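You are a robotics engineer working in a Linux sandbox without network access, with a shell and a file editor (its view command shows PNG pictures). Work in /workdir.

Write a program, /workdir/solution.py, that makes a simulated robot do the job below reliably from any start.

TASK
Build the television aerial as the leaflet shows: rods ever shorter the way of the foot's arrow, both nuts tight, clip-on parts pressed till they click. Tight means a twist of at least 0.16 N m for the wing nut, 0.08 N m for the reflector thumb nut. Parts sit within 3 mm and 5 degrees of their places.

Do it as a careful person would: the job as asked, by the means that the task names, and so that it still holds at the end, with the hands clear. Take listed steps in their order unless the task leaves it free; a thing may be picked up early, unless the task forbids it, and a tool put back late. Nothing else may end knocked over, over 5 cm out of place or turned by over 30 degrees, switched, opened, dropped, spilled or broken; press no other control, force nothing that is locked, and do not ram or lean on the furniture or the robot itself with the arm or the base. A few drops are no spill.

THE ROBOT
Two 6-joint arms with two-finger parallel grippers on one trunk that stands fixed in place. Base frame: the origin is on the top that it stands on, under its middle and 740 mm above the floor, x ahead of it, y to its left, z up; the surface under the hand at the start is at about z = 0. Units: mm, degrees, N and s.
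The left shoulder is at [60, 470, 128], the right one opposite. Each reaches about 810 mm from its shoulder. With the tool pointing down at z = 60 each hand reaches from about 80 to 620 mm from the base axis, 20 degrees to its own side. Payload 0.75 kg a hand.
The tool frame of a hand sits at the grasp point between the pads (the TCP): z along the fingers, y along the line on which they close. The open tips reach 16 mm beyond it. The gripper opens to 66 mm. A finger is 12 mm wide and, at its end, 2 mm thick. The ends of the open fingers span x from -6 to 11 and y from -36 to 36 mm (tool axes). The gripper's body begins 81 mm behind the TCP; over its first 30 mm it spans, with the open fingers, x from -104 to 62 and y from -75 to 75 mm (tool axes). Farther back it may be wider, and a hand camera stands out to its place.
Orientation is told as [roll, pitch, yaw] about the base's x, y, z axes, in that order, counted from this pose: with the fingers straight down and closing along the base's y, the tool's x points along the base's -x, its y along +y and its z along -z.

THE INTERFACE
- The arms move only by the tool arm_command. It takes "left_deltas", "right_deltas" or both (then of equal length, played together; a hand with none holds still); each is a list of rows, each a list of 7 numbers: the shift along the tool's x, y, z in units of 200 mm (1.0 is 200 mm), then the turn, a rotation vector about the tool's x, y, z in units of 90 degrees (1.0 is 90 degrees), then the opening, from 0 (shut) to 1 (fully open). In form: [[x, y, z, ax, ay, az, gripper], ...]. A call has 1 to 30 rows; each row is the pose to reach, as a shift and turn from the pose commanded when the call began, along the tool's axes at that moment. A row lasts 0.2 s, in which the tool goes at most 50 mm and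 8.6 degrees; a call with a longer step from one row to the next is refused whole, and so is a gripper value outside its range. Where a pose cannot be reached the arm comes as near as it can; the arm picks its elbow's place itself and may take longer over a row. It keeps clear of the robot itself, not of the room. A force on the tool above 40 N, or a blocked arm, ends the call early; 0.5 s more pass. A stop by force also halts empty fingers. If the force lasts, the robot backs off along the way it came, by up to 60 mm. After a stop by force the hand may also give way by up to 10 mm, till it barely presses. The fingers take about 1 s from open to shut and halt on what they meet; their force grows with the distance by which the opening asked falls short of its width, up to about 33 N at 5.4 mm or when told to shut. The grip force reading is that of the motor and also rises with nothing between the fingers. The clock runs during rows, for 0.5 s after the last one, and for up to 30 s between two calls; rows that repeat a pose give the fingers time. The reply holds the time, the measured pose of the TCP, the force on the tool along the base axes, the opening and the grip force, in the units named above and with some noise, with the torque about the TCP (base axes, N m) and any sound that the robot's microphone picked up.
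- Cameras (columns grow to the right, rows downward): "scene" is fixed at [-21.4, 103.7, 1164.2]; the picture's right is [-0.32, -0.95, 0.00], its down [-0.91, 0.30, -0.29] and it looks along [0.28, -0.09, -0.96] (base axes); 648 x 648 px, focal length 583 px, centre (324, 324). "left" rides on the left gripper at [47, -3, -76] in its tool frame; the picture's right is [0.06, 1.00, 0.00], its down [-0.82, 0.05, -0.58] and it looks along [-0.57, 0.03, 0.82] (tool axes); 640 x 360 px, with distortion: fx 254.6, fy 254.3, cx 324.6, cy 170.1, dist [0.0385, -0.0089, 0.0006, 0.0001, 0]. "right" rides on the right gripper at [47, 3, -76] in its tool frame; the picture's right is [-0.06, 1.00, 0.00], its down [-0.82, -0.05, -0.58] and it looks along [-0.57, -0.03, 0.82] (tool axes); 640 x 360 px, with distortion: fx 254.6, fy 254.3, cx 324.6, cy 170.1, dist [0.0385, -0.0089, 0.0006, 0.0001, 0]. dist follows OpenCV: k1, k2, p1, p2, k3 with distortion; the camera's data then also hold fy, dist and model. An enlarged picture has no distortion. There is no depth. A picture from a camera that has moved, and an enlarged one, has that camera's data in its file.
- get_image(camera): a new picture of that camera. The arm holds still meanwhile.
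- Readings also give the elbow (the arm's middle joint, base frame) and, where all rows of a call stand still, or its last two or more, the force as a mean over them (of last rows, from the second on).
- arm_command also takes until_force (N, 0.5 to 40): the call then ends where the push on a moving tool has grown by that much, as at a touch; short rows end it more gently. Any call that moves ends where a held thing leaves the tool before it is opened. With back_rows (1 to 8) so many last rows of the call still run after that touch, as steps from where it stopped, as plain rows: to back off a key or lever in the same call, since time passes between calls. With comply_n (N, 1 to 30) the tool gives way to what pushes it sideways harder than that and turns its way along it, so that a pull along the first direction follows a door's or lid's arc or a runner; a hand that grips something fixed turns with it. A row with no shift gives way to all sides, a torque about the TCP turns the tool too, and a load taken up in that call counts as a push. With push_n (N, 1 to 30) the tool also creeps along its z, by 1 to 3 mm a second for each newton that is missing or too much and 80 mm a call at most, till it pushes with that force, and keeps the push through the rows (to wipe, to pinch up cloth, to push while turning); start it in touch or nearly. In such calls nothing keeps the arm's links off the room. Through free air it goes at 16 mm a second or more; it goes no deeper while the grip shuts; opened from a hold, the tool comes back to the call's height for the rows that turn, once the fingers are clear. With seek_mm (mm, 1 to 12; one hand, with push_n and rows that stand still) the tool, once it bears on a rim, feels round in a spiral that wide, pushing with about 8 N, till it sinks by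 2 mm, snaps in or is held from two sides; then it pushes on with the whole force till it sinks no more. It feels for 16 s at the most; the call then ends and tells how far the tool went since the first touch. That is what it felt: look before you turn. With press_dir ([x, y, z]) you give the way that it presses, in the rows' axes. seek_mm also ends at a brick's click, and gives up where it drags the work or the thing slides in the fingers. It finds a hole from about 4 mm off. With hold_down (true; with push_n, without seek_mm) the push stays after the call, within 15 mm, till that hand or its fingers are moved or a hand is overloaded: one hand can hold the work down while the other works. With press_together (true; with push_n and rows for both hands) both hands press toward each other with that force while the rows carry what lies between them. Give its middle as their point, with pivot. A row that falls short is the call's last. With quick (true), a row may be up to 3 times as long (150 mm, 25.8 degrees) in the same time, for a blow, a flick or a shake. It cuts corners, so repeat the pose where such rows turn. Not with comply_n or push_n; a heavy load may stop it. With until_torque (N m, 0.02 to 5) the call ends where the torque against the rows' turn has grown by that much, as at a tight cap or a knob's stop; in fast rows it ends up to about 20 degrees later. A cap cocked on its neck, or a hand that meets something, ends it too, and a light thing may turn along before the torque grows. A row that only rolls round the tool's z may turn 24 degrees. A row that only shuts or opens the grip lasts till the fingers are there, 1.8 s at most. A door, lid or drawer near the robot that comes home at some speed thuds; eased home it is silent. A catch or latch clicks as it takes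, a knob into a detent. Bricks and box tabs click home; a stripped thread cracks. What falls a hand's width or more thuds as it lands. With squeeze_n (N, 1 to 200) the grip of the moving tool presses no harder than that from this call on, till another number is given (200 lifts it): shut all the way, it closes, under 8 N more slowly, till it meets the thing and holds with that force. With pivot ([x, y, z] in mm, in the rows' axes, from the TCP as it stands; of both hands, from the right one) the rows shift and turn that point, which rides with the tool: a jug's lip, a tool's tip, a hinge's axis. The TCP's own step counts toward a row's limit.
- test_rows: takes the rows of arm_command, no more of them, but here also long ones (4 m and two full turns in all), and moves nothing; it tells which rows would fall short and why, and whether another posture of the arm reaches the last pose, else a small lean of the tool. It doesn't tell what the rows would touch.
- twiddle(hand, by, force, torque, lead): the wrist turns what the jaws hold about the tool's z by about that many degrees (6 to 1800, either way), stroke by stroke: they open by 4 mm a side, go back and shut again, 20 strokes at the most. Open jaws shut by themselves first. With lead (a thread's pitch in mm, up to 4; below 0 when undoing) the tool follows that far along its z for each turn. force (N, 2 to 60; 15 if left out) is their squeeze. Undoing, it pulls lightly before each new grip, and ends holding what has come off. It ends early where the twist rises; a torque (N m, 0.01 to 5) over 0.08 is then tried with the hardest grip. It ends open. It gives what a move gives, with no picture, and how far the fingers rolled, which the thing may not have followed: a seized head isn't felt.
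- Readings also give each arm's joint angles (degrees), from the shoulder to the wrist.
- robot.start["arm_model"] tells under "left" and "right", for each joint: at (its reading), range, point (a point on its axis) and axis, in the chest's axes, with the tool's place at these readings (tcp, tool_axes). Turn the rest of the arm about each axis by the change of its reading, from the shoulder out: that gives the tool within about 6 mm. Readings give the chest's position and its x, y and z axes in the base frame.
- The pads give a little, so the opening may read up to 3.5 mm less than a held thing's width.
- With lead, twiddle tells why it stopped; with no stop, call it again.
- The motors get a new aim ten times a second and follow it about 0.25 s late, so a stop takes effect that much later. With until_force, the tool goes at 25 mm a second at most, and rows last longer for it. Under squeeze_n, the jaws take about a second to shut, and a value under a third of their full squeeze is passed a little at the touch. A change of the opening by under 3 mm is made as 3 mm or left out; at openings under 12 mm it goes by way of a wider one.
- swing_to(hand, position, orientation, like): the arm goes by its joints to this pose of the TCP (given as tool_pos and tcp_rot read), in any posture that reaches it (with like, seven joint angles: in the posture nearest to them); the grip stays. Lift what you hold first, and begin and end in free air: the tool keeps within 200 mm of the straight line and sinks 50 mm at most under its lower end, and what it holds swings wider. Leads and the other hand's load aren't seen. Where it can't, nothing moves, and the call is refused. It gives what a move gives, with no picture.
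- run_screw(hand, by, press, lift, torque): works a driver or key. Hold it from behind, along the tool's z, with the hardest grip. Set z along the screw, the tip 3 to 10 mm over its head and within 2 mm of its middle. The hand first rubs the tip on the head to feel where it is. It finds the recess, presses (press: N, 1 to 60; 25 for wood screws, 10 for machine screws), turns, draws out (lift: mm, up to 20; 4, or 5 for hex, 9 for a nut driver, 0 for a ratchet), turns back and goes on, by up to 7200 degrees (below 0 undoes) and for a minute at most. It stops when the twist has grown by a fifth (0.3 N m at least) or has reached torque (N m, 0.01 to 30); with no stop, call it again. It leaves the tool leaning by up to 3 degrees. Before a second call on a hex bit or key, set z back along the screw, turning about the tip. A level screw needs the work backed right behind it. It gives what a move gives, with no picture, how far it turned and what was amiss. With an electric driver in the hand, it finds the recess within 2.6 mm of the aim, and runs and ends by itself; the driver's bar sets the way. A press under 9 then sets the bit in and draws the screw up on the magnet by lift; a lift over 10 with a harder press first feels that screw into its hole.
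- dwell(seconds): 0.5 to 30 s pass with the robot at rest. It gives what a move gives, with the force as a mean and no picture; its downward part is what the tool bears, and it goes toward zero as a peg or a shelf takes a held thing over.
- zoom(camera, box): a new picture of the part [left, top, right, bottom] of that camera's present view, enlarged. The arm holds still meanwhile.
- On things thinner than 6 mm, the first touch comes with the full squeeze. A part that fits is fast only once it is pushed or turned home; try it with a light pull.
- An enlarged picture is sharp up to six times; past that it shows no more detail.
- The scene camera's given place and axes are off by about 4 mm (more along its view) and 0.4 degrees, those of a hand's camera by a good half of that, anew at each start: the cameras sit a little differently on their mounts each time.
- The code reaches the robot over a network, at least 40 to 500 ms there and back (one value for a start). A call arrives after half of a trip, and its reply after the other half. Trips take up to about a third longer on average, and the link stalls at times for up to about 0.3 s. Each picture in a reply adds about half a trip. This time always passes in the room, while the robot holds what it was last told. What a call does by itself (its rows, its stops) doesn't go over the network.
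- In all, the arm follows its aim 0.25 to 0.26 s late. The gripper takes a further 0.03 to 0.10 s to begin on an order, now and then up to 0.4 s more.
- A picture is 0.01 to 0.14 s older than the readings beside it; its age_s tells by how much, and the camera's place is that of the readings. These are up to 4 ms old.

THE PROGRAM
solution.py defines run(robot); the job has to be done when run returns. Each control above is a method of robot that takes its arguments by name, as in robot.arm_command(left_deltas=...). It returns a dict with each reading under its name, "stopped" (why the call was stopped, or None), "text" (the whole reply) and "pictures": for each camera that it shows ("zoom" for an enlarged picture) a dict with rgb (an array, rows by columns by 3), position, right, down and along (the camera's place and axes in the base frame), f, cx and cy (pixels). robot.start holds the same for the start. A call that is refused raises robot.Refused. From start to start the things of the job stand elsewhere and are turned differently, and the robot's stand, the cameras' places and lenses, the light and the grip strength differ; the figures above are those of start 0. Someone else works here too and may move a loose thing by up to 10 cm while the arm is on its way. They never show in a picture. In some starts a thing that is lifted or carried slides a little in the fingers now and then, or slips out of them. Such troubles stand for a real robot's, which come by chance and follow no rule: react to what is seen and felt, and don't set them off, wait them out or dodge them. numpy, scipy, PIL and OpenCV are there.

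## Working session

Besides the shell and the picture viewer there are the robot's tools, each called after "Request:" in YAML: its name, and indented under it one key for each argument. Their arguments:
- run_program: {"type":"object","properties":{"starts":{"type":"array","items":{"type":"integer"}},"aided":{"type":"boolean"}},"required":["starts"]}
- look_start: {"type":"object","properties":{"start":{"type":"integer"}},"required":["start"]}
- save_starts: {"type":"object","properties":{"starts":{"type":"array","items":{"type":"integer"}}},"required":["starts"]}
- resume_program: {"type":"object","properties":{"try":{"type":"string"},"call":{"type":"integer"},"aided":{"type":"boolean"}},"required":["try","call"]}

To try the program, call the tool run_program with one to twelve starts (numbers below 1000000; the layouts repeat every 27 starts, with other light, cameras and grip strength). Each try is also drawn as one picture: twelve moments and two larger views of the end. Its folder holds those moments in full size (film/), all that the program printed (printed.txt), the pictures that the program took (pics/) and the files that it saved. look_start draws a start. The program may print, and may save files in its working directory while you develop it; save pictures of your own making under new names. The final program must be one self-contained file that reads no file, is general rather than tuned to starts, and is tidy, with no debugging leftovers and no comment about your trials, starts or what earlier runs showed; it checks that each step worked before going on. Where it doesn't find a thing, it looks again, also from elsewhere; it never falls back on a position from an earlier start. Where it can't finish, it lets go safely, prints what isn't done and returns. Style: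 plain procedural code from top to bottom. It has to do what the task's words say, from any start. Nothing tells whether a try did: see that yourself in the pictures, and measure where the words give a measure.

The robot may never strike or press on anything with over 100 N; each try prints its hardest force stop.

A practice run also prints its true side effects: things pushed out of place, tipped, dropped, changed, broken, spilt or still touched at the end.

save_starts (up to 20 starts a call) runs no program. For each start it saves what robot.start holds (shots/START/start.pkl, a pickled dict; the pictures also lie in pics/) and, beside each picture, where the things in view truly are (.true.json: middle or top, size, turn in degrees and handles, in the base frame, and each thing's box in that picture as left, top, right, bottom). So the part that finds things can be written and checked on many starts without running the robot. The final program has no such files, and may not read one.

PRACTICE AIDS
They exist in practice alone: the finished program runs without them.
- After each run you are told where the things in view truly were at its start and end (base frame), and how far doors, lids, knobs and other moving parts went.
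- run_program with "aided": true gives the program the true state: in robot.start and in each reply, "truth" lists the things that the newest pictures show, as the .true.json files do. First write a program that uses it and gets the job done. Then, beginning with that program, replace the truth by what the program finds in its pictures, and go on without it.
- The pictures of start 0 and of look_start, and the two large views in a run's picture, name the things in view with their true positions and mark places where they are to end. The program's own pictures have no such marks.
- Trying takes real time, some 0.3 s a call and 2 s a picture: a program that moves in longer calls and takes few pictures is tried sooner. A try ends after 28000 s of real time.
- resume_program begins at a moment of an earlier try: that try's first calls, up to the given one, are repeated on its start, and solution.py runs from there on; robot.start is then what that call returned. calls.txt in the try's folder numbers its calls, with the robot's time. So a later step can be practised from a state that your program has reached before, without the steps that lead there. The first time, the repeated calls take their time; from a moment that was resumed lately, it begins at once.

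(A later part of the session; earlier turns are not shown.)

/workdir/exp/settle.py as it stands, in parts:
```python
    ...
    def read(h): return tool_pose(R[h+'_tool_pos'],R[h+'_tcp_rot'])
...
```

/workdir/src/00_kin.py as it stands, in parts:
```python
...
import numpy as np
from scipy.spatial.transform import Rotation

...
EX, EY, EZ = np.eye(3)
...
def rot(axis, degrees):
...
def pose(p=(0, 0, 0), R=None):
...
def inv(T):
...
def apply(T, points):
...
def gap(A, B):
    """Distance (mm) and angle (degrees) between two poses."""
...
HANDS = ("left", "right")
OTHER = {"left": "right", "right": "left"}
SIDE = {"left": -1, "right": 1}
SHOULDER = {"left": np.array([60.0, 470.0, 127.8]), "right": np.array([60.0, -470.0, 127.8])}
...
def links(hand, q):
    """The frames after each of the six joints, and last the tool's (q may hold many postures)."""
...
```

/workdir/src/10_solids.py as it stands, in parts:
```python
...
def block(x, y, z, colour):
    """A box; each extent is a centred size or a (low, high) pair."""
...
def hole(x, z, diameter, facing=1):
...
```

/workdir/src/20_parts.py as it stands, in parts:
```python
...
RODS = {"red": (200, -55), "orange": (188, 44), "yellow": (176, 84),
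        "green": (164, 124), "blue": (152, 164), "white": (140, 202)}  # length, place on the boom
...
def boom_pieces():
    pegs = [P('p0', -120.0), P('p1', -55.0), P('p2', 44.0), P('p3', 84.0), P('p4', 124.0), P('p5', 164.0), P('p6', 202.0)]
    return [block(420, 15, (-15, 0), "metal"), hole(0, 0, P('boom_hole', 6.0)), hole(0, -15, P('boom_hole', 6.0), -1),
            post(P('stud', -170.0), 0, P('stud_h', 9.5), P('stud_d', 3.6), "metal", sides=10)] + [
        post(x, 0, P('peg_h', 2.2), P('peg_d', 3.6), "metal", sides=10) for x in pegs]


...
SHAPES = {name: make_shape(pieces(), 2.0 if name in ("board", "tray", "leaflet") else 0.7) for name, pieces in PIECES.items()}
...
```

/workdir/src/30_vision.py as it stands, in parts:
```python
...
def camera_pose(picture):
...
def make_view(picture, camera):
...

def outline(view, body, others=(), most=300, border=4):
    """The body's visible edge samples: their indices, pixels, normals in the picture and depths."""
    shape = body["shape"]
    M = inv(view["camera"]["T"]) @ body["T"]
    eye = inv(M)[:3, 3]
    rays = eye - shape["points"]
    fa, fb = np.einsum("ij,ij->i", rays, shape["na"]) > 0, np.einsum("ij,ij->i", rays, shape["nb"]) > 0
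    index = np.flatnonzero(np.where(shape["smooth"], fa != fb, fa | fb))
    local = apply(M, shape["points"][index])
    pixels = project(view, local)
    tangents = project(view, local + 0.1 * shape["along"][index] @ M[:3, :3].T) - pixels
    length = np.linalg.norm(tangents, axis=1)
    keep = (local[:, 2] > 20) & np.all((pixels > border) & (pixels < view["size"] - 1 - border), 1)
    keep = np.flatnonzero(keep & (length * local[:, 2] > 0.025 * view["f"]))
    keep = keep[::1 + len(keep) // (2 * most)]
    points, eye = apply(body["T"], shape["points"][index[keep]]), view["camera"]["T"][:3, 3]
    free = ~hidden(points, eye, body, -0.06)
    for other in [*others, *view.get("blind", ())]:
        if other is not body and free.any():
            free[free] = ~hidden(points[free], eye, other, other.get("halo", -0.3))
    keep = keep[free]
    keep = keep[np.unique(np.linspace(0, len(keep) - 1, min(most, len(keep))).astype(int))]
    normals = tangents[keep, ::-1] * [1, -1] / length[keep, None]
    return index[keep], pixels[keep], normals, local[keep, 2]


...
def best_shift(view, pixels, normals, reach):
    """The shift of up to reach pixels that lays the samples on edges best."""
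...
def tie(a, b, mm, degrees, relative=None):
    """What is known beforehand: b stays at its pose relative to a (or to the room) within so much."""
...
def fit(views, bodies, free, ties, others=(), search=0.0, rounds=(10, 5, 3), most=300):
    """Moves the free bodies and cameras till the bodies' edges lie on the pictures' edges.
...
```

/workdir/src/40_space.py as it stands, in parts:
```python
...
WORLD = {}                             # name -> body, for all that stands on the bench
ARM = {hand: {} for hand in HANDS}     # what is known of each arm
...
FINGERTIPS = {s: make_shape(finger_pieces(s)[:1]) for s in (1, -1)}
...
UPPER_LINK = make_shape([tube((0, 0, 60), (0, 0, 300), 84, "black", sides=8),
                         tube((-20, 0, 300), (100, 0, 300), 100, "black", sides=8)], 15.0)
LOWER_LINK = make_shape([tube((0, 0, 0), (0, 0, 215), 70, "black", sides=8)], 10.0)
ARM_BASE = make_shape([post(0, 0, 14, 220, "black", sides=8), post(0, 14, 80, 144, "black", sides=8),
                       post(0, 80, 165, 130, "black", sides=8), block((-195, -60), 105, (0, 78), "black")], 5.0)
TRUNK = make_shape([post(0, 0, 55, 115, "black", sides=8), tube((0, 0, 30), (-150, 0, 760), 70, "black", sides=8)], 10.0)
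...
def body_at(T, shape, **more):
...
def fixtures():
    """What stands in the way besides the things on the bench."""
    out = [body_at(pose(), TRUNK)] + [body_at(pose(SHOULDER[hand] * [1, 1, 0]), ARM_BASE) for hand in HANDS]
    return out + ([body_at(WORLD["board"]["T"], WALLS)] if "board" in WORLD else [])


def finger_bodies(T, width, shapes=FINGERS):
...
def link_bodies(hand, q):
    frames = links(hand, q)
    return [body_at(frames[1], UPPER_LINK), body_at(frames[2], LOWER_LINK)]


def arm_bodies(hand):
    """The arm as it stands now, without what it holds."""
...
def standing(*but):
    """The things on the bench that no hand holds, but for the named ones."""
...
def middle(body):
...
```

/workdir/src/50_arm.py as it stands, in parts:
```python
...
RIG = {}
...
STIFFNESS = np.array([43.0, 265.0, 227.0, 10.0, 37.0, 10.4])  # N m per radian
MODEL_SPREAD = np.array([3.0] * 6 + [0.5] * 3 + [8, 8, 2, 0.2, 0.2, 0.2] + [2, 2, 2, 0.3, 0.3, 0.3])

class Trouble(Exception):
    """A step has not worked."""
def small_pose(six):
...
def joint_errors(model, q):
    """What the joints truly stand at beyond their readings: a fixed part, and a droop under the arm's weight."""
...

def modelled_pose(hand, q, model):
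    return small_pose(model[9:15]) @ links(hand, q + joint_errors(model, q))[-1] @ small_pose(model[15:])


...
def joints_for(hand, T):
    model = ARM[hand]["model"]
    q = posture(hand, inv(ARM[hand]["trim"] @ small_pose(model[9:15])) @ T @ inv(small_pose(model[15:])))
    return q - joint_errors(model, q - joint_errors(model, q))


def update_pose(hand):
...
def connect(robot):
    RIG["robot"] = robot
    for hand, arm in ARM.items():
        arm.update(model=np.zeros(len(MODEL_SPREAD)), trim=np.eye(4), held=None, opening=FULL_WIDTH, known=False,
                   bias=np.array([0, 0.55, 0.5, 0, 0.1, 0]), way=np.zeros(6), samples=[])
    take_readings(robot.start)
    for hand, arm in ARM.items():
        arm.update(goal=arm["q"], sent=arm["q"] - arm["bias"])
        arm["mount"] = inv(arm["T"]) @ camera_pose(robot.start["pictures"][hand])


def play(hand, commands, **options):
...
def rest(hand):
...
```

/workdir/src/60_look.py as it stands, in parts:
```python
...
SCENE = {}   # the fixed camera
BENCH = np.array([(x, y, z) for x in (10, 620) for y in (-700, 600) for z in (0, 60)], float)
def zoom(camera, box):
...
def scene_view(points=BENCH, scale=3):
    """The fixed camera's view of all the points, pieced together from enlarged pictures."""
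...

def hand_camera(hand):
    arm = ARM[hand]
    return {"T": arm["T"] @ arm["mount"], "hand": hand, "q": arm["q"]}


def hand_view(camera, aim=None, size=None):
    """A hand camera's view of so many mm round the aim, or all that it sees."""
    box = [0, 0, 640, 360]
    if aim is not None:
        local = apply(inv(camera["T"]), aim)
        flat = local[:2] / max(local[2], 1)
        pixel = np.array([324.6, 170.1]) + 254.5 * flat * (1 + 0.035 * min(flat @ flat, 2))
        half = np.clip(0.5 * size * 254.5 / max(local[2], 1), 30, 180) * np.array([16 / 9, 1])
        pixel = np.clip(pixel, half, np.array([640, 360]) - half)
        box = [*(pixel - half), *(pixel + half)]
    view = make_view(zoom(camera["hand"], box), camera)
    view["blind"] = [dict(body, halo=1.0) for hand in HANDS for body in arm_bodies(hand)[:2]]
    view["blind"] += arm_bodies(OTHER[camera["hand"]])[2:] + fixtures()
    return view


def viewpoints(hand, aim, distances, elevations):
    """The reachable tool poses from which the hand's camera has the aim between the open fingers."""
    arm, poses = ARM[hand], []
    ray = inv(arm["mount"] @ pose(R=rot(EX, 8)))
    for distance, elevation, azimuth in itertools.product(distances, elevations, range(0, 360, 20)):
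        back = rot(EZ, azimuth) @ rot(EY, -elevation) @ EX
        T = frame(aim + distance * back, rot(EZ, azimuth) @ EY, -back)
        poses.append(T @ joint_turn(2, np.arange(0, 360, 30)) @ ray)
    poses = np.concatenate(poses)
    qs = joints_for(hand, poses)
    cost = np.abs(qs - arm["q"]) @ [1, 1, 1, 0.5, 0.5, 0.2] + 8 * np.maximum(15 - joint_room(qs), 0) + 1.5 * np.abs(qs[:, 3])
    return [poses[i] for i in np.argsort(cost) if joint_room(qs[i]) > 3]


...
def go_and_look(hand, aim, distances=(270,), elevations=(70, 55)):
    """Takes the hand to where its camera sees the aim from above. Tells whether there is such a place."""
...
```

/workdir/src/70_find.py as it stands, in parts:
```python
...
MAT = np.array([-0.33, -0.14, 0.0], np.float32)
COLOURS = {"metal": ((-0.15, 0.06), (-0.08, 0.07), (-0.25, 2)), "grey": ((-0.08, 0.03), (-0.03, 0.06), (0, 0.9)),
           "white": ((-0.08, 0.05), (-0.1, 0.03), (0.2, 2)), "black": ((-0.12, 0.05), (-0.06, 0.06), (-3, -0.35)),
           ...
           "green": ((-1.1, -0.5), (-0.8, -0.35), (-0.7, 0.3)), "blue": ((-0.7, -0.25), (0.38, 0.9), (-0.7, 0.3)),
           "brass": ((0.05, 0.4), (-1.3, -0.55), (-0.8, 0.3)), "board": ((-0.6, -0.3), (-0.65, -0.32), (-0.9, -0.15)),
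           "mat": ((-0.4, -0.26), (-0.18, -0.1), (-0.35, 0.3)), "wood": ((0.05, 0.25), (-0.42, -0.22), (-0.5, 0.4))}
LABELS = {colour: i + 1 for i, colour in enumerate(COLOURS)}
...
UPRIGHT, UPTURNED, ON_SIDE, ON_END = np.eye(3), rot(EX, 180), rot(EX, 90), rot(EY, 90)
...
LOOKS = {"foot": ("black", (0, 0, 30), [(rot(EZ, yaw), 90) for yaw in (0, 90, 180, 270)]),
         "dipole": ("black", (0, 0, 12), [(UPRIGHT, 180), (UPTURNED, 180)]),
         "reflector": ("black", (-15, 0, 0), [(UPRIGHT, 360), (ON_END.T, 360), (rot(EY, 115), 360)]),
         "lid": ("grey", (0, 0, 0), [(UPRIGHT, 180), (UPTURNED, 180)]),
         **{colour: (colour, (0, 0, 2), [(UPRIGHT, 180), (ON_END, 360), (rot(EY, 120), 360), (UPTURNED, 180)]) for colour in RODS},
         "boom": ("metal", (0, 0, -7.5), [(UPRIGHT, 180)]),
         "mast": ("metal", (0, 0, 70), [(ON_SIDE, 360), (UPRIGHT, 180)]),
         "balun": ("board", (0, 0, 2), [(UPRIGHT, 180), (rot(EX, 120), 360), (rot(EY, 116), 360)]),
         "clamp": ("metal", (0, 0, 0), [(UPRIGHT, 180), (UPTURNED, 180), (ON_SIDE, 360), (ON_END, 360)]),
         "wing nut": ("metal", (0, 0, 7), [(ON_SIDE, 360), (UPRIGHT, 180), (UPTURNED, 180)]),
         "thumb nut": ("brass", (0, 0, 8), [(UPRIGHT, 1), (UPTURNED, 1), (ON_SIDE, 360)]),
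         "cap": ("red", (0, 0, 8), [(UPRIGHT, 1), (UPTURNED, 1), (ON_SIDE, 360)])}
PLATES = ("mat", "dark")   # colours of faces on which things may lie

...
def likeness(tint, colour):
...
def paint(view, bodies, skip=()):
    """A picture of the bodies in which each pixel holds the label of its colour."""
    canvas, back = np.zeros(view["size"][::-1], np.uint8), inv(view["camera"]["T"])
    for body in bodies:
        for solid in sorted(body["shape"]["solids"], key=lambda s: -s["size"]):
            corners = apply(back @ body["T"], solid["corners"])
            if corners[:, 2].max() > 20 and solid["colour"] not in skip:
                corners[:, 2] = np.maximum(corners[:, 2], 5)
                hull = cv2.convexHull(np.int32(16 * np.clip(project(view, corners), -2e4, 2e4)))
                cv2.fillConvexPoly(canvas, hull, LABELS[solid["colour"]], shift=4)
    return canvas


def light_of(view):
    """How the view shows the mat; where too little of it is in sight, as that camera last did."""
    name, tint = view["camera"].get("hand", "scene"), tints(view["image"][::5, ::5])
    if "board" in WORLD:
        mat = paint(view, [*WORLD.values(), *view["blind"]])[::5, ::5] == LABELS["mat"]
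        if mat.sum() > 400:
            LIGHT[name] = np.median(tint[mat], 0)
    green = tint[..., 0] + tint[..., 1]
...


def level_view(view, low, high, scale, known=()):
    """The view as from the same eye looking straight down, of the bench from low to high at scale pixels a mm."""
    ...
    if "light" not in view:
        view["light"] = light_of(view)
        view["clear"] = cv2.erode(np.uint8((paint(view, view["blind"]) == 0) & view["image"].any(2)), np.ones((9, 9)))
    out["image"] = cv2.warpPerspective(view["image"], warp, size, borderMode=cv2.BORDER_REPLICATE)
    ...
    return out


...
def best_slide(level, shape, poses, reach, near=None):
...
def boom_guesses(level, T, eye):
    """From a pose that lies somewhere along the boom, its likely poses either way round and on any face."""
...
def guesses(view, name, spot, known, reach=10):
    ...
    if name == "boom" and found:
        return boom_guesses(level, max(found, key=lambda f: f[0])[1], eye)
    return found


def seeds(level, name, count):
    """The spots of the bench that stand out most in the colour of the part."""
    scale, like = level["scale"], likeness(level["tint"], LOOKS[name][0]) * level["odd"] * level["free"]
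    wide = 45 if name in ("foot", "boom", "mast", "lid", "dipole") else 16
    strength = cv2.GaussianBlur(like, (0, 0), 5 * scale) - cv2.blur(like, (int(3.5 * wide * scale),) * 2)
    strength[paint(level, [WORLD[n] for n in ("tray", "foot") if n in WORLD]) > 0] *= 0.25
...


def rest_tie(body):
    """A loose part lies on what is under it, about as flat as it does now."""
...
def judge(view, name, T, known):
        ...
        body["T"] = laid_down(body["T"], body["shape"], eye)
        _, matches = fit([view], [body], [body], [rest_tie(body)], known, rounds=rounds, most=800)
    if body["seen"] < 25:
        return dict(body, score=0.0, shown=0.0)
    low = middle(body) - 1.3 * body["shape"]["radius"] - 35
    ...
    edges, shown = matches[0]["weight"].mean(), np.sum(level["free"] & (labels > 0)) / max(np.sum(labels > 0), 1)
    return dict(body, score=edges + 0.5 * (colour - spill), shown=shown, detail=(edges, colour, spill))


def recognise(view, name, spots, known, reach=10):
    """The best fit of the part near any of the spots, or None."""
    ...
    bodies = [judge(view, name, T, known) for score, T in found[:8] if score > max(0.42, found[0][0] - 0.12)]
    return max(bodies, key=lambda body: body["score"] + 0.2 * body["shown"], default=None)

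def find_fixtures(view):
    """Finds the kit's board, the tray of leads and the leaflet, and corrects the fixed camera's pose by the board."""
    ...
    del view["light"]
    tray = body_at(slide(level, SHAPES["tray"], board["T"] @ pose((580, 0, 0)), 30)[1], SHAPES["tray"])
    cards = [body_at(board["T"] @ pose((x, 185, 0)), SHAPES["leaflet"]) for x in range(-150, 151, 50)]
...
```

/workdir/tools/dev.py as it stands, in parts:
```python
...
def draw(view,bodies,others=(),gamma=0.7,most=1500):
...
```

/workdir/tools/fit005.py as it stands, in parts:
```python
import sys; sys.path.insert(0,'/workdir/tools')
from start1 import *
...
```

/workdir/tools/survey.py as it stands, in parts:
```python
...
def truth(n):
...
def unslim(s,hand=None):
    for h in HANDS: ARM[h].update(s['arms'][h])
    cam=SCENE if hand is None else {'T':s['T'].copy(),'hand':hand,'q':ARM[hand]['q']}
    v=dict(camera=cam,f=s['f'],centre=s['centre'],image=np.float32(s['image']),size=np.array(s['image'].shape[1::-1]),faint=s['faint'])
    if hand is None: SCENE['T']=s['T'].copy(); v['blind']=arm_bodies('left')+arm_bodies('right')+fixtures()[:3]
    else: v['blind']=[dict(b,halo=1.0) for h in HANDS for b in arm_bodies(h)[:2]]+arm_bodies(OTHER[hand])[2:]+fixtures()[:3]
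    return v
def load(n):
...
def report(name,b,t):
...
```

```bash
cd /workdir && python - <<'E'
s=open('src/70_find.py').read()
s=s.replace('PLATES = ("mat", "dark") ','PLATES = ("mat", "dark", "wood") ')
s=s.replace('''         **{colour: (colour, (0, 0, 2), [(UPRIGHT, 180), (ON_END, 360), (rot(EY, 120), 360), (UPTURNED, 180)]) for colour in RODS},
         "boom": ("metal", (0, 0, -7.5), [(UPRIGHT, 180)]),
         "mast": ("metal", (0, 0, 70), [(ON_SIDE, 360), (UPRIGHT, 180)]),
''','''         "boom": ("metal", (0, 0, -7.5), [(UPRIGHT, 180)]),
         "mast": ("metal", (0, 0, 50), [(ON_SIDE, 360), (UPRIGHT, 180)]),
         **{colour: (colour, (0, 0, 2), [(UPRIGHT, 180), (ON_END, 360), (rot(EY, 120), 360), (UPTURNED, 180)]) for colour in RODS},
''')
s=s.replace("rounds=rounds, most=800)","rounds=rounds, most=400 if rounds[0] > 5 else 4000)")
s=s.replace('return dict(body, score=0.0, shown=0.0)','return dict(body, edges=0.0, colour=0.0, shown=0.0)')
s=s.replace("return dict(body, score=edges + 0.5 * (colour - spill), shown=shown, detail=(edges, colour, spill))","return dict(body, edges=edges, colour=colour - spill, shown=shown)")
s=s.replace('''    return max(bodies, key=lambda body: body["score"] + 0.2 * body["shown"], default=None)''','''    for body in bodies:
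        rivals = max(b["seen"] for b in bodies if np.linalg.norm(middle(b) - middle(body)) < 20 + 0.5 * b["shape"]["radius"])
        body["score"] = 0.3 + (body["edges"] - 0.3) * body["seen"] / max(rivals, 1) + 0.5 * body["colour"]
    return max(bodies, key=lambda body: body["score"] + 0.2 * body["shown"], default=None)''')
s=s.replace('''        return boom_guesses(level, max(found, key=lambda f: f[0])[1], eye)
''','''        return boom_guesses(level, max(found, key=lambda f: f[0])[1], eye)
    if name == "mast":
        found = [best_slide(level, shape, [T @ pose(EZ * z) for z in (-30, -15, 0, 15, 30)], 8) if T[2, 2] < 0.5 else (score, T)
                 for score, T in found + [(0, T @ pose(EZ * 100, UPTURNED)) for _, T in found]]
''')
a=s.index('    tray = body_at(slide')
s=s[:a]+'''    whole = dict(make_view(RIG["robot"].start["pictures"]["scene"], SCENE), blind=RIG["arms at start"])
    level = level_view(whole, (-150, -1150), (1250, 900), 0.4)
    for name, places in (("tray", [(580, 0, 0)]), ("leaflet", [(x, 185, 0) for x in range(-160, 161, 40)])):
        T = best_slide(level, SHAPES[name], [board["T"] @ pose(place) for place in places], 30)[1]
        body = WORLD[name] = body_at(T, SHAPES[name])
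        fit([view, whole], [body], [body], [tie(None, body, (20, 20, 0.01), (0.01, 0.01, 3))], search=15)
'''
open('src/70_find.py','w').write(s)
s=open('src/50_arm.py').read()
s=s.replace('''        arm["mount"] = inv(arm["T"]) @ camera_pose(robot.start["pictures"][hand])
''','''        arm["mount"] = inv(arm["T"]) @ camera_pose(robot.start["pictures"][hand])
    RIG["arms at start"] = arm_bodies("left") + arm_bodies("right") + fixtures()
''').replace("[8, 8, 2, 0.2, 0.2, 0.2]","[12, 12, 2, 0.2, 0.2, 0.4]")
s=s.replace('''def modelled_pose(hand, q, model):
    return small_pose(model[9:15]) @ links(hand, q + joint_errors(model, q))[-1] @ small_pose(model[15:])
''','''def modelled_pose(hand, q, model):
    return small_pose(model[9:15]) @ links(hand, q + joint_errors(model, q))[-1] @ small_pose(model[15:])
''')
open('src/50_arm.py','w').write(s)
s=open('src/40_space.py').read()
s=s.replace('''    out = [body_at(pose(), TRUNK)] + [body_at(pose(SHOULDER[hand] * [1, 1, 0]), ARM_BASE) for hand in HANDS]
''','''    stands = {hand: small_pose(ARM[hand]["model"][9:15]) for hand in HANDS}
    out = [body_at(stands["left"], TRUNK)] + [body_at(T @ pose(SHOULDER[hand] * [1, 1, 0]), ARM_BASE) for hand, T in stands.items()]
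''').replace('''    frames = links(hand, q)
    return [body_at(frames[1], UPPER_LINK), body_at(frames[2], LOWER_LINK)]''','''    model = ARM[hand]["model"]
    stand, frames = small_pose(model[9:15]), links(hand, q + joint_errors(model, q))
    return [body_at(stand @ frames[1], UPPER_LINK), body_at(stand @ frames[2], LOWER_LINK)]''')
open('src/40_space.py','w').write(s)
s=open('src/20_parts.py').read()
s=s.replace('''    return [block(420, 15, (-15, 0), "metal"), hole(0, 0,''','''    return [block(420, 15, (-15, 0), "metal"), hole(0, 0,''')
open('src/20_parts.py','w').write(s)
E
cat > /tmp/c.py <<'E'
import sys; sys.path.insert(0,'/workdir/tools')
from survey import *
S={}
for n in (2,5,9,14,16,11):
    D=load(n); v=unslim(D['scene']); tr=truth(n); find_fixtures(v)
    off=np.array([340,{11:-170,2:30,16:30}.get(n,-70),0])-WORLD['board']['T'][:3,3]
    print(n,WORLD['leaflet']['T'][:3,3]+off,WORLD['leaflet']['matched'],v['light'])
    for name in ('red','orange','yellow','green','blue','white','balun','thumb nut','cap','lid','wing nut','dipole'):
        if name not in tr: continue
        known=list(WORLD.values()); b=recognise(v,name,[np.array(tr[name]['centre'])-off],known)
        if not b or b['edges']<.55 or b['shown']<.7: continue
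        L=level_view(v,middle(b)-130,middle(b)+130,1.5,known); l=paint(L,[b])
        for c,k in LABELS.items():
            m=(cv2.erode(np.uint8(l==k),np.ones((3,3)))>0)&L['free']
            if m.sum()>20 and (c!='metal' or name in('wing nut','red')): S.setdefault((c,name),[]).append((n,np.percentile(L['tint'][m],[20,80],axis=0).T))
for k in sorted(S):
    print(k,' '.join(f'{n}:'+','.join('%.2f'%x for x in p.ravel()).replace('0.','.') for n,p in S[k]))
E
python /tmp/c.py
```

```text
Traceback (most recent call last):
  File "/tmp/c.py", line 7, in <module>
    print(n,WORLD['leaflet']['T'][:3,3]+off,WORLD['leaflet']['matched'],v['light'])
                                                                        ~^^^^^^^^^
KeyError: 'light'
```

```bash
cd /workdir && sed -i "s/,v\['light'\])/)/" /tmp/c.py && python /tmp/c.py
```

```text
2 [529.16  12.22   0.  ] 0.6983333333333334
5 [521.73 -79.14   0.  ] 0.8
9 [534.1  -97.06  -0.  ] 0.6316666666666667
14 [530.87 -82.81  -0.  ] 0.5783333333333334
16 [530.11  -2.99  -0.  ] 0.5966666666666667
11 [ 515.99 -139.66   -0.  ] 0.815
('black', 'dipole') 2:-.05,-.01,-.04,-.00,-1.08,-.73 5:-.06,-.00,-.04,.00,-1.13,-.71 9:-.10,-.01,-.04,.00,-1.47,-1.02 14:-.11,-.00,-.06,.01,-1.52,-1.00 11:-.05,.00,-.03,-.00,-1.14,-.69
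('blue', 'blue') 2:-.41,-.19,.29,.53,-.50,.02 5:-.42,-.13,.29,.52,-.55,.06 9:-.44,-.19,.32,.51,-.41,.04 14:-.43,-.18,.34,.50,-.60,.02 16:-.43,-.31,.40,.52,-.46,.04 11:-.42,-.22,.32,.51,-.35,.07
('board', 'balun') 2:-.42,-.40,-.44,-.39,-.49,-.37 5:-.44,-.41,-.44,-.41,-.45,-.32 16:-.35,-.29,-.38,-.27,-.69,-.50 11:-.41,-.38,-.42,-.36,-.56,-.45
('brass', 'balun') 2:-.05,.13,-.87,-.68,-.69,-.47 5:-.05,.17,-.86,-.71,-.63,-.33 16:.15,.24,-.81,-.71,-.56,-.17 11:-.06,.11,-.90,-.68,-.74,-.41
('brass', 'thumb nut') 2:.16,.21,-.82,-.57,.05,.25 5:.10,.24,-.79,-.57,-.36,-.13 9:-.12,.24,-.82,-.64,-.68,-.05 14:-.12,.26,-.82,-.71,-.72,-.36 16:-.08,.27,-.82,-.64,-.63,-.21
('dark', 'balun') 2:-.15,.33,-.38,-.08,-.73,-.59 5:-.07,.40,-.47,-.04,-.71,-.55 16:-.04,.42,-.54,-.03,-.95,-.55 11:-.12,.35,-.39,-.12,-.79,-.61
('green', 'green') 2:-.72,-.39,-.54,-.42,-.65,-.12 5:-.73,-.36,-.54,-.42,-.60,-.08 14:-.73,-.41,-.54,-.45,-.77,-.12 16:-.74,-.60,-.56,-.45,-.52,-.10 11:-.72,-.48,-.54,-.44,-.32,-.05
('grey', 'lid') 2:-.04,-.03,-.01,.00,.26,.31 5:-.05,-.04,-.01,-.00,.32,.37 9:-.08,-.04,-.01,.00,-.17,.27 14:-.08,-.03,-.02,-.01,-.19,.33 16:-.03,-.02,-.01,-.00,.30,.33 11:-.04,-.03,-.01,-.01,.34,.38
('metal', 'red') 5:-.05,.01,-.05,-.02,.15,.34 14:-.04,.02,-.04,-.01,.17,.33 16:-.06,.01,-.04,-.01,.17,.34 11:-.05,.01,-.04,-.02,.23,.35
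('metal', 'wing nut') 2:-.04,.02,-.10,-.08,.22,.41 5:-.05,.02,-.11,-.09,.10,.32 9:-.22,.04,-.18,-.09,-.25,.24 14:-.16,.04,-.17,-.09,-.32,.20 16:-.19,.04,-.15,-.09,-.16,.30
('orange', 'orange') 2:.42,.54,-.76,-.50,-.28,.19 5:.45,.56,-.74,-.53,-.50,.18 16:.46,.55,-.82,-.60,-.22,.16 11:.37,.50,-.80,-.52,-.05,.24
('red', 'cap') 2:.86,.94,-.13,-.11,-.20,-.11 5:.77,.94,-.13,-.11,-.47,-.10 9:.33,.86,-.10,-.01,-1.05,-.21 14:.75,.91,-.13,-.11,-.66,-.11 16:.77,.96,-.13,-.09,-.73,-.29 11:.74,.94,-.10,-.01,-.43,-.24
('red', 'red') 5:.59,.99,-.18,-.11,-.59,-.02 14:.68,.98,-.19,-.12,-.69,-.06 16:.69,.98,-.21,-.13,-.56,-.06 11:.65,.97,-.21,-.12,-.37,.01
('white', 'white') 2:-.01,.02,-.10,-.06,-.05,.67 5:-.00,.01,-.10,-.07,.11,.71 16:-.04,-.01,-.07,-.06,-.04,.66 11:-.04,-.01,-.07,-.03,.44,.70
('yellow', 'yellow') 5:.12,.14,-1.38,-.97,-.24,.31 9:.10,.13,-1.45,-.86,-.16,.09 14:.10,.14,-1.31,-.97,-.25,.27 16:.10,.14,-1.37,-.99,-.21,.28 11:.07,.12,-1.30,-.85,-.13,.35
```

```bash
cd /workdir && python - <<'E'
s=open('src/70_find.py').read()
s=s.replace('"metal": ((-0.15, 0.06), (-0.08, 0.07), (-0.25, 2))','"metal": ((-0.15, 0.05), (-0.12, 0.05), (-0.25, 2))')
s=s.replace('"brass": ((0.05, 0.4), (-1.3, -0.55), (-0.8, 0.3)), "board": ((-0.6, -0.3), (-0.65, -0.32), (-0.9, -0.15))','"brass": ((-0.05, 0.3), (-1.1, -0.58), (-0.8, 0.3)), "board": ((-0.5, -0.3), (-0.55, -0.32), (-0.8, -0.2))')
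s=s.replace('"grey": ((-0.08, 0.03), (-0.03, 0.06), (0, 0.9))','"grey": ((-0.08, 0.02), (-0.04, 0.04), (-0.15, 0.9))')
s=s.replace("- cv2.blur(like, (int(3.5 * wide * scale),) * 2)","- 1.5 * cv2.dilate(cv2.blur(like, (int(4 * wide * scale),) * 2), np.ones((31, 31)))")
s=s.replace('''    scale, like = level["scale"], likeness(level["tint"], LOOKS[name][0]) * level["odd"] * level["free"]
''','''    scale, like = level["scale"], likeness(level["tint"], LOOKS[name][0]) * level["odd"] * level["free"]
''')
open('src/70_find.py','w').write(s)
E
cat > src/75_survey.py <<'E'


# ---------------------------------------------------------------- the survey: what lies where, and how the arms truly stand

REJECTED = []   # (name, place) of what looked like a part from afar, but was none


def look_for(view, names, low, high, seed_count=5):
    """Searches the view of the bench from low to high for the parts; those found go into the world."""
    level = None
    for name in names:
        known = [body for other, body in WORLD.items() if other != name]
        level = level or level_view(view, low, high, 1.0, known)
        spots = [spot for spot in seeds(level, name, seed_count)
                 if not any(name == other and np.linalg.norm((spot - place)[:2]) < 25 for other, place in REJECTED)]
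        body = recognise(view, name, spots, known)
        if body and body["shown"] > 0.45 and body["score"] > 0.88:
            WORLD[name], level = body, None


def missing():
    return [name for name in LOOKS if name not in WORLD]


def register(view, degrees):
    """Finds the pose of a hand's camera, which may be off by so many degrees, from the known things."""
    camera, bodies, results = view["camera"], standing(), []
    start = camera["T"]
    for roll in range(-degrees, degrees + 1, 2):
        camera["T"] = start @ pose(R=rot(EZ, roll))
        outlines = [outline(view, body, bodies, 60) for body in bodies]
        pixels, normals = (np.vstack([o[k] for o in outlines]) for k in (1, 2))
        if len(pixels) < 30:
            continue
        right, down = np.degrees(best_shift(view, pixels, normals, (0.03 + 0.024 * degrees) * view["f"]) / (1.15 * view["f"]))
        camera["T"] = camera["T"] @ pose(R=rot(EY, -right) @ rot(EX, down))
        fit([view], bodies, [camera], [tie(None, camera, 2 + 2 * degrees, 1 + degrees / 2)], rounds=(14, 10, 6, 3), most=80)
        results.append((sum(b["matched"] * b["seen"] for b in bodies) / (30 + sum(b["seen"] for b in bodies)), camera["T"]))
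    share, camera["T"] = max(results, key=lambda result: result[0], default=(0, start))
    return share > 0.45


def mount_from(view):
    """Where the camera sits on its hand, going by the fingertips in its view."""
    arm, camera = ARM[view["camera"]["hand"]], view["camera"]
    tool = {"T": camera["T"] @ inv(arm["mount"])}
    tips = finger_bodies(tool["T"], arm["width"], FINGERTIPS)
    ties = [tie(None, tool, 3, 0.3)] + [tie(tool, tip, (0.01, 0.05, 0.01), 0.01) for tip in tips]
    fit([dict(view, blind=())], tips, [tool] + tips, ties, rounds=(22, 12, 6, 3))
    return inv(tool["T"]) @ camera["T"]


def fit_model(hand):
    """Fits the arm's errors to the camera poses that have been measured."""
    arm = ARM[hand]
    qs = np.array([camera["q"] for camera in arm["samples"]])
    seen = np.array([inv(camera["T"]) for camera in arm["samples"]])
    slack = np.diag([0.7] * 3 + [np.radians(0.12)] * 3) ** 2
    weights = np.array([np.linalg.inv(np.linalg.cholesky(camera["doubt"] + slack)) for camera in arm["samples"]])

    def misfit(scaled):
        errors = seen @ modelled_pose(hand, qs, scaled * MODEL_SPREAD) @ arm["mount"]
        errors = np.hstack([errors[:, :3, 3], Rotation.from_matrix(errors[:, :3, :3]).as_rotvec()])
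        return np.r_[np.einsum("nij,nj->ni", weights, errors).ravel(), scaled]

    arm["model"] = least_squares(misfit, arm["model"] / MODEL_SPREAD, loss="soft_l1", f_scale=2.0).x * MODEL_SPREAD
    update_pose(hand)


def adjust_all(views):
    """Fits all cameras and all things to all the views at once, and the arms to the cameras."""
    cameras = [view["camera"] for view in views if view["camera"] is not SCENE]
    bodies = standing()
    ties = [tie(None, camera, 8, 2) for camera in cameras] + [tie(None, SCENE, 5, 0.5)]
    for name, body in WORLD.items():
        flat = {"board": (0.01, 0.01), "tray": (3, 1), "leaflet": (5, 1), "foot": (3, 1)}.get(name)
        ties.append(tie(None, body, (flat[0], flat[0], 0.02), (0.02, 0.02, flat[1])) if flat else rest_tie(body))
    information, _ = fit(views, bodies, cameras + [SCENE] + bodies, ties, rounds=(8, 5, 3), most=200)
    doubts = np.linalg.inv(information)
    for i, camera in enumerate(cameras):
        camera["doubt"] = doubts[6 * i:6 * i + 6, 6 * i:6 * i + 6]
    for hand in {camera["hand"] for camera in cameras}:
        fit_model(hand)


def learn_from(view, aim):
    """Uses a hand's view from above to know the arm better and to find what is missing. Tells whether it was of use."""
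    camera = view["camera"]
    arm = ARM[camera["hand"]]
    if not (len(arm["samples"]) > 1 and register(view, 2) or register(view, 4 if len(arm["samples"]) > 2 else 8)):
        return False
    camera["doubt"] = np.diag([1.5] * 3 + [np.radians(0.3)] * 3) ** 2
    arm["samples"].append(camera)
    fit_model(camera["hand"])
    view["blind"] = blind_spots(camera)
    look_for(view, missing(), aim - 230, aim + 230, 3)
    return True


def scan_aims(hand):
    """Spots spread over the hand's half of the bench, first those with most known things round them."""
    board, s = WORLD["board"]["T"][:3, 3], -SIDE[hand]
    aims = [np.array([x, y, 10.0]) for x, y in ((board[0] + 25, board[1] + 70 * s), (board[0] + 50, board[1] + 300 * s),
                                                (board[0] + 40, board[1] + 430 * s), (190, 300 * s), (200, 60 * s))]
    return sorted(aims, key=lambda aim: -min(3, sum(np.linalg.norm(middle(b) - aim) < 170 for b in standing("board"))))


def survey():
    """Finds the things on the bench and calibrates both arms."""
    SCENE["T"] = camera_pose(RIG["robot"].start["pictures"]["scene"])
    for hand in HANDS:
        rest(hand)
    views = [scene_view()]
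    find_fixtures(views[0])
    look_for(views[0], missing(), BENCH.min(0), BENCH.max(0))
    for hand in HANDS:
        mounts = []
        for aim in scan_aims(hand):
            if go_and_look(hand, aim):
                view = hand_view(hand_camera(hand), aim, 300)
                mounts.append(mount_from(view))
                ARM[hand]["mount"] = mounts[np.argmin([sum(gap(a, b)[0] for b in mounts) for a in mounts])]
                view["blind"] = blind_spots(view["camera"])
                if learn_from(view, aim):
                    views.append(view)
        rest(hand)
        if len(ARM[hand]["samples"]) < 3:
            raise Trouble(f"the {hand} camera does not see enough of the bench")
    adjust_all(views)
E
python - <<'E'
s=open('/workdir/src/00_kin.py').read()
s=s.replace("from scipy.spatial.transform","from scipy.optimize import least_squares\nfrom scipy.spatial.transform")
open('/workdir/src/00_kin.py','w').write(s)
s=open('/workdir/src/60_look.py').read()
a=s.index('    view = make_view(zoom(camera["hand"], box), camera)'); b=s.index('def viewpoints')
s=s[:a]+'''    return dict(make_view(zoom(camera["hand"], box), camera), blind=blind_spots(camera))


def blind_spots(camera):
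    """What of the robot may hide things from a hand's camera; its own fingers go with the camera."""
    arm = ARM[camera["hand"]]
    fingers = finger_bodies(inv(arm["mount"]), arm["width"])
    other = arm_bodies(OTHER[camera["hand"]])
    return ([dict(body, T=camera["T"] @ body["T"], local=body["T"], halo=1.0) for body in fingers]
            + [dict(body, halo=2.0) for body in other] + fixtures())


'''+s[b:]
open('/workdir/src/60_look.py','w').write(s)
s=open('/workdir/src/30_vision.py').read()
s=s.replace('''    for other in [*others, *view.get("blind", ())]:
''','''    for other in [*others, *blind(view)]:
''').replace('''def outline(view''','''def blind(view):
    """The parts of the robot that hide things in the view; some of them ride with the camera."""
    return [dict(body, T=view["camera"]["T"] @ body["T"]) if "rides" in body else body for body in view.get("blind", ())]


def outline(view''')
open('/workdir/src/30_vision.py','w').write(s)
s=open('/workdir/src/60_look.py').read()
s=s.replace('dict(body, T=camera["T"] @ body["T"], local=body["T"], halo=1.0)','dict(body, rides=True, halo=1.0)')
open('/workdir/src/60_look.py','w').write(s)
s=open('/workdir/src/70_find.py').read()
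s=s.replace('*view["blind"]]','*blind(view)]').replace('paint(view, view["blind"])','paint(view, blind(view))')
open('/workdir/src/70_find.py','w').write(s)
s=open('/workdir/src/75_survey.py').read()
s=s.replace('''    view["blind"] = blind_spots(camera)
''','')
open('/workdir/src/75_survey.py','w').write(s)
s=open('/workdir/tools/survey.py').read()
s=s.replace("    for h in HANDS: ARM[h].update(s['arms'][h])\n","    for h in HANDS: ARM[h].update(q=s['arms'][h]['q'],width=s['arms'][h]['width']); update_pose(h)\n")
s=s.replace("{'T':s['T'].copy(),'hand':hand,'q':ARM[hand]['q']}","hand_camera(hand)")
s=s.replace("[dict(b,halo=1.0) for h in HANDS for b in arm_bodies(h)[:2]]+arm_bodies(OTHER[hand])[2:]+fixtures()[:3]","blind_spots(cam)")
open('/workdir/tools/survey.py','w').write(s)
E
cat > /tmp/a.py <<'E'
import sys; sys.path.insert(0,'/workdir/tools')
from survey import *
for n in map(int,sys.argv[1:]):
    D=load(n); v=unslim(D['scene']); tr=truth(n); t0=time.time(); m0={h:ARM[h]['mount'].copy() for h in HANDS}
    find_fixtures(v); look_for(v,missing(),BENCH.min(0),BENCH.max(0)); print(n,'missing',missing(),round(time.time()-t0))
    views=[v]
    for hand in HANDS:
        mounts=[]
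        for h,aim,s in D['views']:
            if h!=hand or aim=='fingers': continue
            view=unslim(s,hand); mounts.append(mount_from(view)); T0=view['camera']['T']
            ARM[hand]["mount"] = mounts[np.argmin([sum(gap(a, b)[0] for b in mounts) for a in mounts])]
            view['blind']=blind_spots(view['camera']); ok=learn_from(view,np.array([*aim,10.]))
            if ok: views.append(view)
            print('%s %.0f/%.1f'%(ok,*gap(T0,view['camera']['T'])),end=' ')
        M=np.array([apply(m@inv(m0[hand]),(0,0,12))-(0,0,12) for m in mounts]); print('\n',hand,'mount',M.mean(0),M.std(0),missing(),round(time.time()-t0))
    adjust_all(views)
    for h in HANDS:
        a=ARM[h]; E=[(modelled_pose(h,c['q'],a['model']),c['T']@inv(a['mount'])) for c in a['samples']]
        print(h,a['model'][:15].round(1),np.array([gap(*e) for e in E]).T.round(1).tolist())
    off=np.array([340,{11:-170,2:30,16:30}.get(n,-70),0])-WORLD['board']['T'][:3,3]; G=pose(off+WORLD['board']['T'][:3,3],rot(EZ,-90))@inv(WORLD['board']['T'])
    print('foot',(G@WORLD['foot']['T'])[:3,3] if 'foot' in WORLD else None,round(time.time()-t0))
    for name,b in WORLD.items():
        if name in tr:
            b=dict(b,T=G@b['T']); tilt=np.degrees(np.arccos(np.clip(b['T'][2,2],-1,1)))
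            if np.linalg.norm(middle(b)-tr[name]['centre'])>1.8 or abs(tilt-tr[name]['tilt'])>3 or name=='boom': print('  ',report(name,b,tr[name]),round(b['score'],2),round(b['matched'],2))
    pickle.dump(({k:b['T'] for k,b in WORLD.items()},{h:{k:ARM[h][k] for k in('model','mount')} for h in HANDS},SCENE['T'],[v['camera']['T'] for v in views]),open(f'/tmp/world{n}.pkl','wb'))
E
export OMP_NUM_THREADS=1; python /tmp/a.py 2 5 9 > /tmp/o1 2>&1 & python /tmp/a.py 14 16 11 >/tmp/o2 2>&1; wait; cat /tmp/o1 /tmp/o2
```

```text
2 missing [] 17
True 6/2.3 True 4/0.8 True 4/0.4 True 7/1.0 True 5/1.5 
 left mount [-2.74 -0.19  1.04] [0.08 0.03 0.26] [] 21
True 11/5.3 True 7/2.1 True 7/1.6 True 7/1.3 True 11/2.6 
 right mount [-1.45  1.25  2.18] [0.22 0.25 0.73] [] 26
left [-0.3  0.1 -0.5 -0.2  1.7 -2.2  0.1  0.1  0.2  4.  -0.8 -0.2  0.  -0.1 -0. ] [[3.9, 0.8, 0.9, 3.4, 3.4], [0.5, 0.3, 0.3, 0.8, 1.0]]
right [-0.1 -2.   0.9  3.3  1.9  1.7 -0.   0.   0.4 17.6 -1.8  0.2  0.3  0.6  0.1] [[2.7, 2.1, 1.8, 1.5, 10.5], [0.7, 0.8, 1.3, 0.5, 3.1]]
foot [365.61  29.54   8.35] 27
   boom       d=[ 0.14 -1.12  5.41] tilt 90/90 yaw 90/91 1.08 0.87
   yellow     d=[ 2.51  0.21 -3.39] tilt 84/0 yaw -99/-90 0.91 0.51
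   blue       d=[ 0.79 -1.11 -1.91] tilt 1/0 yaw 89/-90 0.92 0.78
   balun      d=[-1.61 -0.52  1.4 ] tilt 1/0 yaw 73/-107 1.01 0.78
   thumb nut  d=[ 0.22 -0.87  1.13] tilt 95/90 yaw -92/-94 1.17 0.9
5 missing ['boom'] 17
False 12/3.8 True 17/3.6 True 5/0.8 True 3/0.8 True 3/0.5 
 left mount [ 2.41  2.11 -2.06] [0.13 0.02 0.42] [] 25
True 12/4.2 True 6/1.1 True 5/0.5 True 5/1.2 True 4/0.7 
 right mount [ 3.7  -2.52 -0.24] [0.52 0.93 0.4 ] [] 30
left [-0.4  0.5 -0.5  0.9  4.  -1.8 -0.1 -0.   0.  13.2  9.4 -0.2  0.  -0.1 -0.1] [[0.3, 1.4, 0.9, 0.3], [0.1, 0.6, 0.2, 0.1]]
right [-0.1 -0.1  0.4  0.9 -3.2 -0.3 -0.   0.   0.  -5.   7.7 -0.5 -0.1 -0.  -0. ] [[2.1, 1.0, 0.7, 1.0, 1.4], [0.3, 0.1, 0.2, 0.1, 0.3]]
foot [365.55 -69.72   8.04] 31
   thumb nut  d=[-0.64  0.22  0.29] tilt 6/0 yaw 9/-180 1.01 0.83
   boom       d=[-3.26  4.51 -3.85] tilt 100/0 yaw -90/-90 1.23 0.86
9 missing ['reflector', 'orange', 'green', 'white', 'balun', 'cap'] 15
True 17/8.6 True 4/0.8 True 3/1.0 True 5/0.6 True 2/0.6 
 left mount [1.4  3.94 1.01] [0.15 0.09 0.53] ['orange', 'green', 'balun'] 24
True 6/3.3 True 5/0.9 True 13/1.8 True 11/3.8 True 7/1.0 
 right mount [ 0.22 -1.76  1.98] [0.18 0.22 0.57] ['balun'] 30
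left [ -1.3  -0.   -0.6   4.2  -3.7   3.6  -0.   -0.1  -0.  -21.5   4.1  -0.7  -0.1   0.2   0.2] [[1.7, 0.7, 0.5, 1.2, 2.5], [0.2, 0.3, 0.3, 0.2, 0.5]]
right [ 0.9  0.2  0.2 -2.2  0.1  3.6 -0.   0.  -0.1 -2.8  3.2 -0.3 -0.2 -0.  -0. ] [[1.1, 1.5, 0.9, 0.8, 0.9], [0.3, 0.4, 0.4, 0.1, 0.3]]
foot [366.15 -69.57   7.03] 31
   lid        d=[ 1.14  0.6  -1.59] tilt 0/0 yaw 90/-90 1.25 0.98
   boom       d=[ 0.16 -0.45  0.32] tilt 1/0 yaw -90/-90 1.14 0.83
   mast       d=[ 0.9   0.97 -1.49] tilt 89/89 yaw -65/-65 1.04 0.83
   clamp      d=[-4.95 -5.15 12.12] tilt 86/24 yaw -39/-35 0.98 0.53
   thumb nut  d=[ 1.45  0.14 -1.78] tilt 1/0 yaw -5/-70 1.14 0.98
   white      d=[ 39.07 715.4   12.83] tilt 114/0 yaw 93/-90 0.97 0.51
   cap        d=[ 0.21 -2.49  0.79] tilt 93/90 yaw 1/-180 1.03 0.78
14 missing ['foot', 'dipole', 'reflector', 'boom', 'orange', 'white', 'balun', 'clamp', 'wing nut'] 16
True 5/1.1 True 13/3.2 True 7/0.6 True 6/1.8 True 7/2.3 
 left mount [-1.53  3.2   1.89] [0.11 0.06 0.45] ['orange', 'white', 'balun', 'wing nut'] 34
True 9/10.3 True 10/0.9 True 6/0.9 True 3/1.4 True 8/0.4 
 right mount [-1.53 -0.53 -0.27] [0.06 0.01 0.24] ['balun'] 41
left [-0.  -0.3  0.3 -0.1  0.2 -1.5  0.1  0.1  0.3  0.4 -3.5  1.1  0.2  0.3 -0. ] [[0.9, 3.1, 5.3, 2.8, 0.5], [0.2, 0.9, 2.2, 1.2, 0.4]]
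right [-2.1 -0.2 -0.9  6.6  0.3  3.5  0.  -0.   0.4 -3.7 -6.2 -0.6  0.1  0.2 -0.1] [[1.6, 0.6, 0.8, 8.1, 0.5], [0.3, 0.0, 0.2, 2.1, 0.1]]
foot [366.27 -70.63   7.9 ] 43
   clamp      d=[-65.37 651.3    0.25] tilt 85/22 yaw 0/89 1.11 0.39
   boom       d=[ 5.87  0.36 -3.26] tilt 81/0 yaw -90/-90 1.25 0.76
   orange     d=[ 3.07 -2.84 -5.39] tilt 1/0 yaw 90/-90 1.11 0.68
   wing nut   d=[ 176.98 -164.18    4.94] tilt 27/90 yaw 71/-16 0.91 0.54
16 missing ['dipole', 'reflector'] 17
True 5/1.3 True 2/0.7 True 4/0.8 True 3/0.3 True 3/1.3 
 left mount [-2.26  3.36  0.9 ] [0.04 0.02 0.17] [] 25
True 6/6.0 True 2/0.8 True 4/0.8 True 5/1.3 True 2/0.3 
 right mount [-0.06 -0.43 -1.1 ] [0.08 0.02 0.28] [] 30
left [ 0.   0.   0.3  0.6 -1.  -1.2 -0.  -0.   0.3 -1.1  6.2  0.1  0.1  0.1  0. ] [[1.0, 0.7, 0.3, 3.0, 1.2], [0.2, 0.3, 0.1, 0.4, 0.7]]
right [-0.8 -2.4  1.5  3.9  0.9  2.5 -0.   0.   0.6  8.   6.2  0.7  0.   0.6  0.1] [[2.2, 1.7, 0.5, 2.3, 0.9], [0.6, 0.7, 1.0, 0.7, 0.2]]
foot [366.01  28.94   5.41] 31
   boom       d=[-5.18  3.3  -3.31] tilt 90/0 yaw -83/-83 1.15 0.76
   mast       d=[-0.27  2.57  3.55] tilt 99/87 yaw -36/146 0.94 0.63
   white      d=[1.21 0.36 0.38] tilt 96/90 yaw 2/177 1.01 0.8
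11 missing ['reflector', 'clamp', 'wing nut', 'thumb nut'] 18
True 14/2.0 True 3/1.0 True 3/0.3 True 4/1.0 True 5/0.8 
 left mount [-0.89 -2.11  0.04] [0.1  0.02 0.26] ['clamp', 'wing nut'] 26
True 13/3.8 True 5/1.6 True 10/1.1 True 6/1.2 True 3/1.2 
 right mount [0.83 0.97 0.48] [0.07 0.02 0.26] ['wing nut'] 34
left [-0.7  0.1 -0.3  2.   0.7 -2.3 -0.  -0.1  0.  15.9 -4.7 -0.  -0.   0.1 -0.1] [[0.5, 0.6, 1.3, 1.6, 1.9], [0.2, 0.3, 0.3, 0.4, 0.4]]
right [ 0.6  0.2 -0.1 -0.9  2.3  3.2 -0.   0.  -0.4 22.7 -8.   0.9  0.1  0.   0.2] [[1.8, 1.1, 1.3, 3.6, 2.6], [0.4, 0.4, 0.2, 1.0, 0.3]]
foot [ 365.69 -168.79    7.81] 36
   boom       d=[0.29 0.6  2.3 ] tilt 5/6 yaw -80/-80 1.11 0.94
   orange     d=[ 0.46 -0.42 -0.87] tilt 3/0 yaw 90/-90 1.16 0.86
   yellow     d=[ 0.46 -0.86 -1.66] tilt 2/0 yaw 90/-90 1.11 0.79
   balun      d=[-1.1  -0.53 -0.97] tilt 7/0 yaw 38/38 0.97 0.88
   cap        d=[-0.84  1.55  2.47] tilt 76/90 yaw -175/179 1.19 0.85
   thumb nut  d=[ 92.14 906.24  -4.63] tilt 96/0 yaw -130/141 0.93 0.44
```

```bash
cd /workdir && cat > /tmp/b.py <<'E'
import sys; sys.path.insert(0,'/workdir/tools')
from survey import *
n=int(sys.argv[1]); D=load(n); W,A,S,C=pickle.load(open(f'/tmp/world{n}.pkl','rb'))
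for k,T in W.items(): WORLD[k]=body_at(T,SHAPES[k])
for h in HANDS: ARM[h].update(A[h])
V=[(h,s) for h,aim,s in D['views'] if aim!='fingers']; ims=[]
for (h,s),T in zip(V,C[1:]):
    v=unslim(s,h); v['camera']['T']=T; ims.append(draw(v,list(WORLD.values()),most=500))
ims=[ims[int(i)] for i in sys.argv[2:]]
cv2.imwrite('/tmp/v/a.png',np.vstack([np.hstack(ims[i:i+3]) for i in range(0,len(ims),3)]))
E
python /tmp/b.py 2 0 3 4 5 7 9
```

```text
(no output)
```

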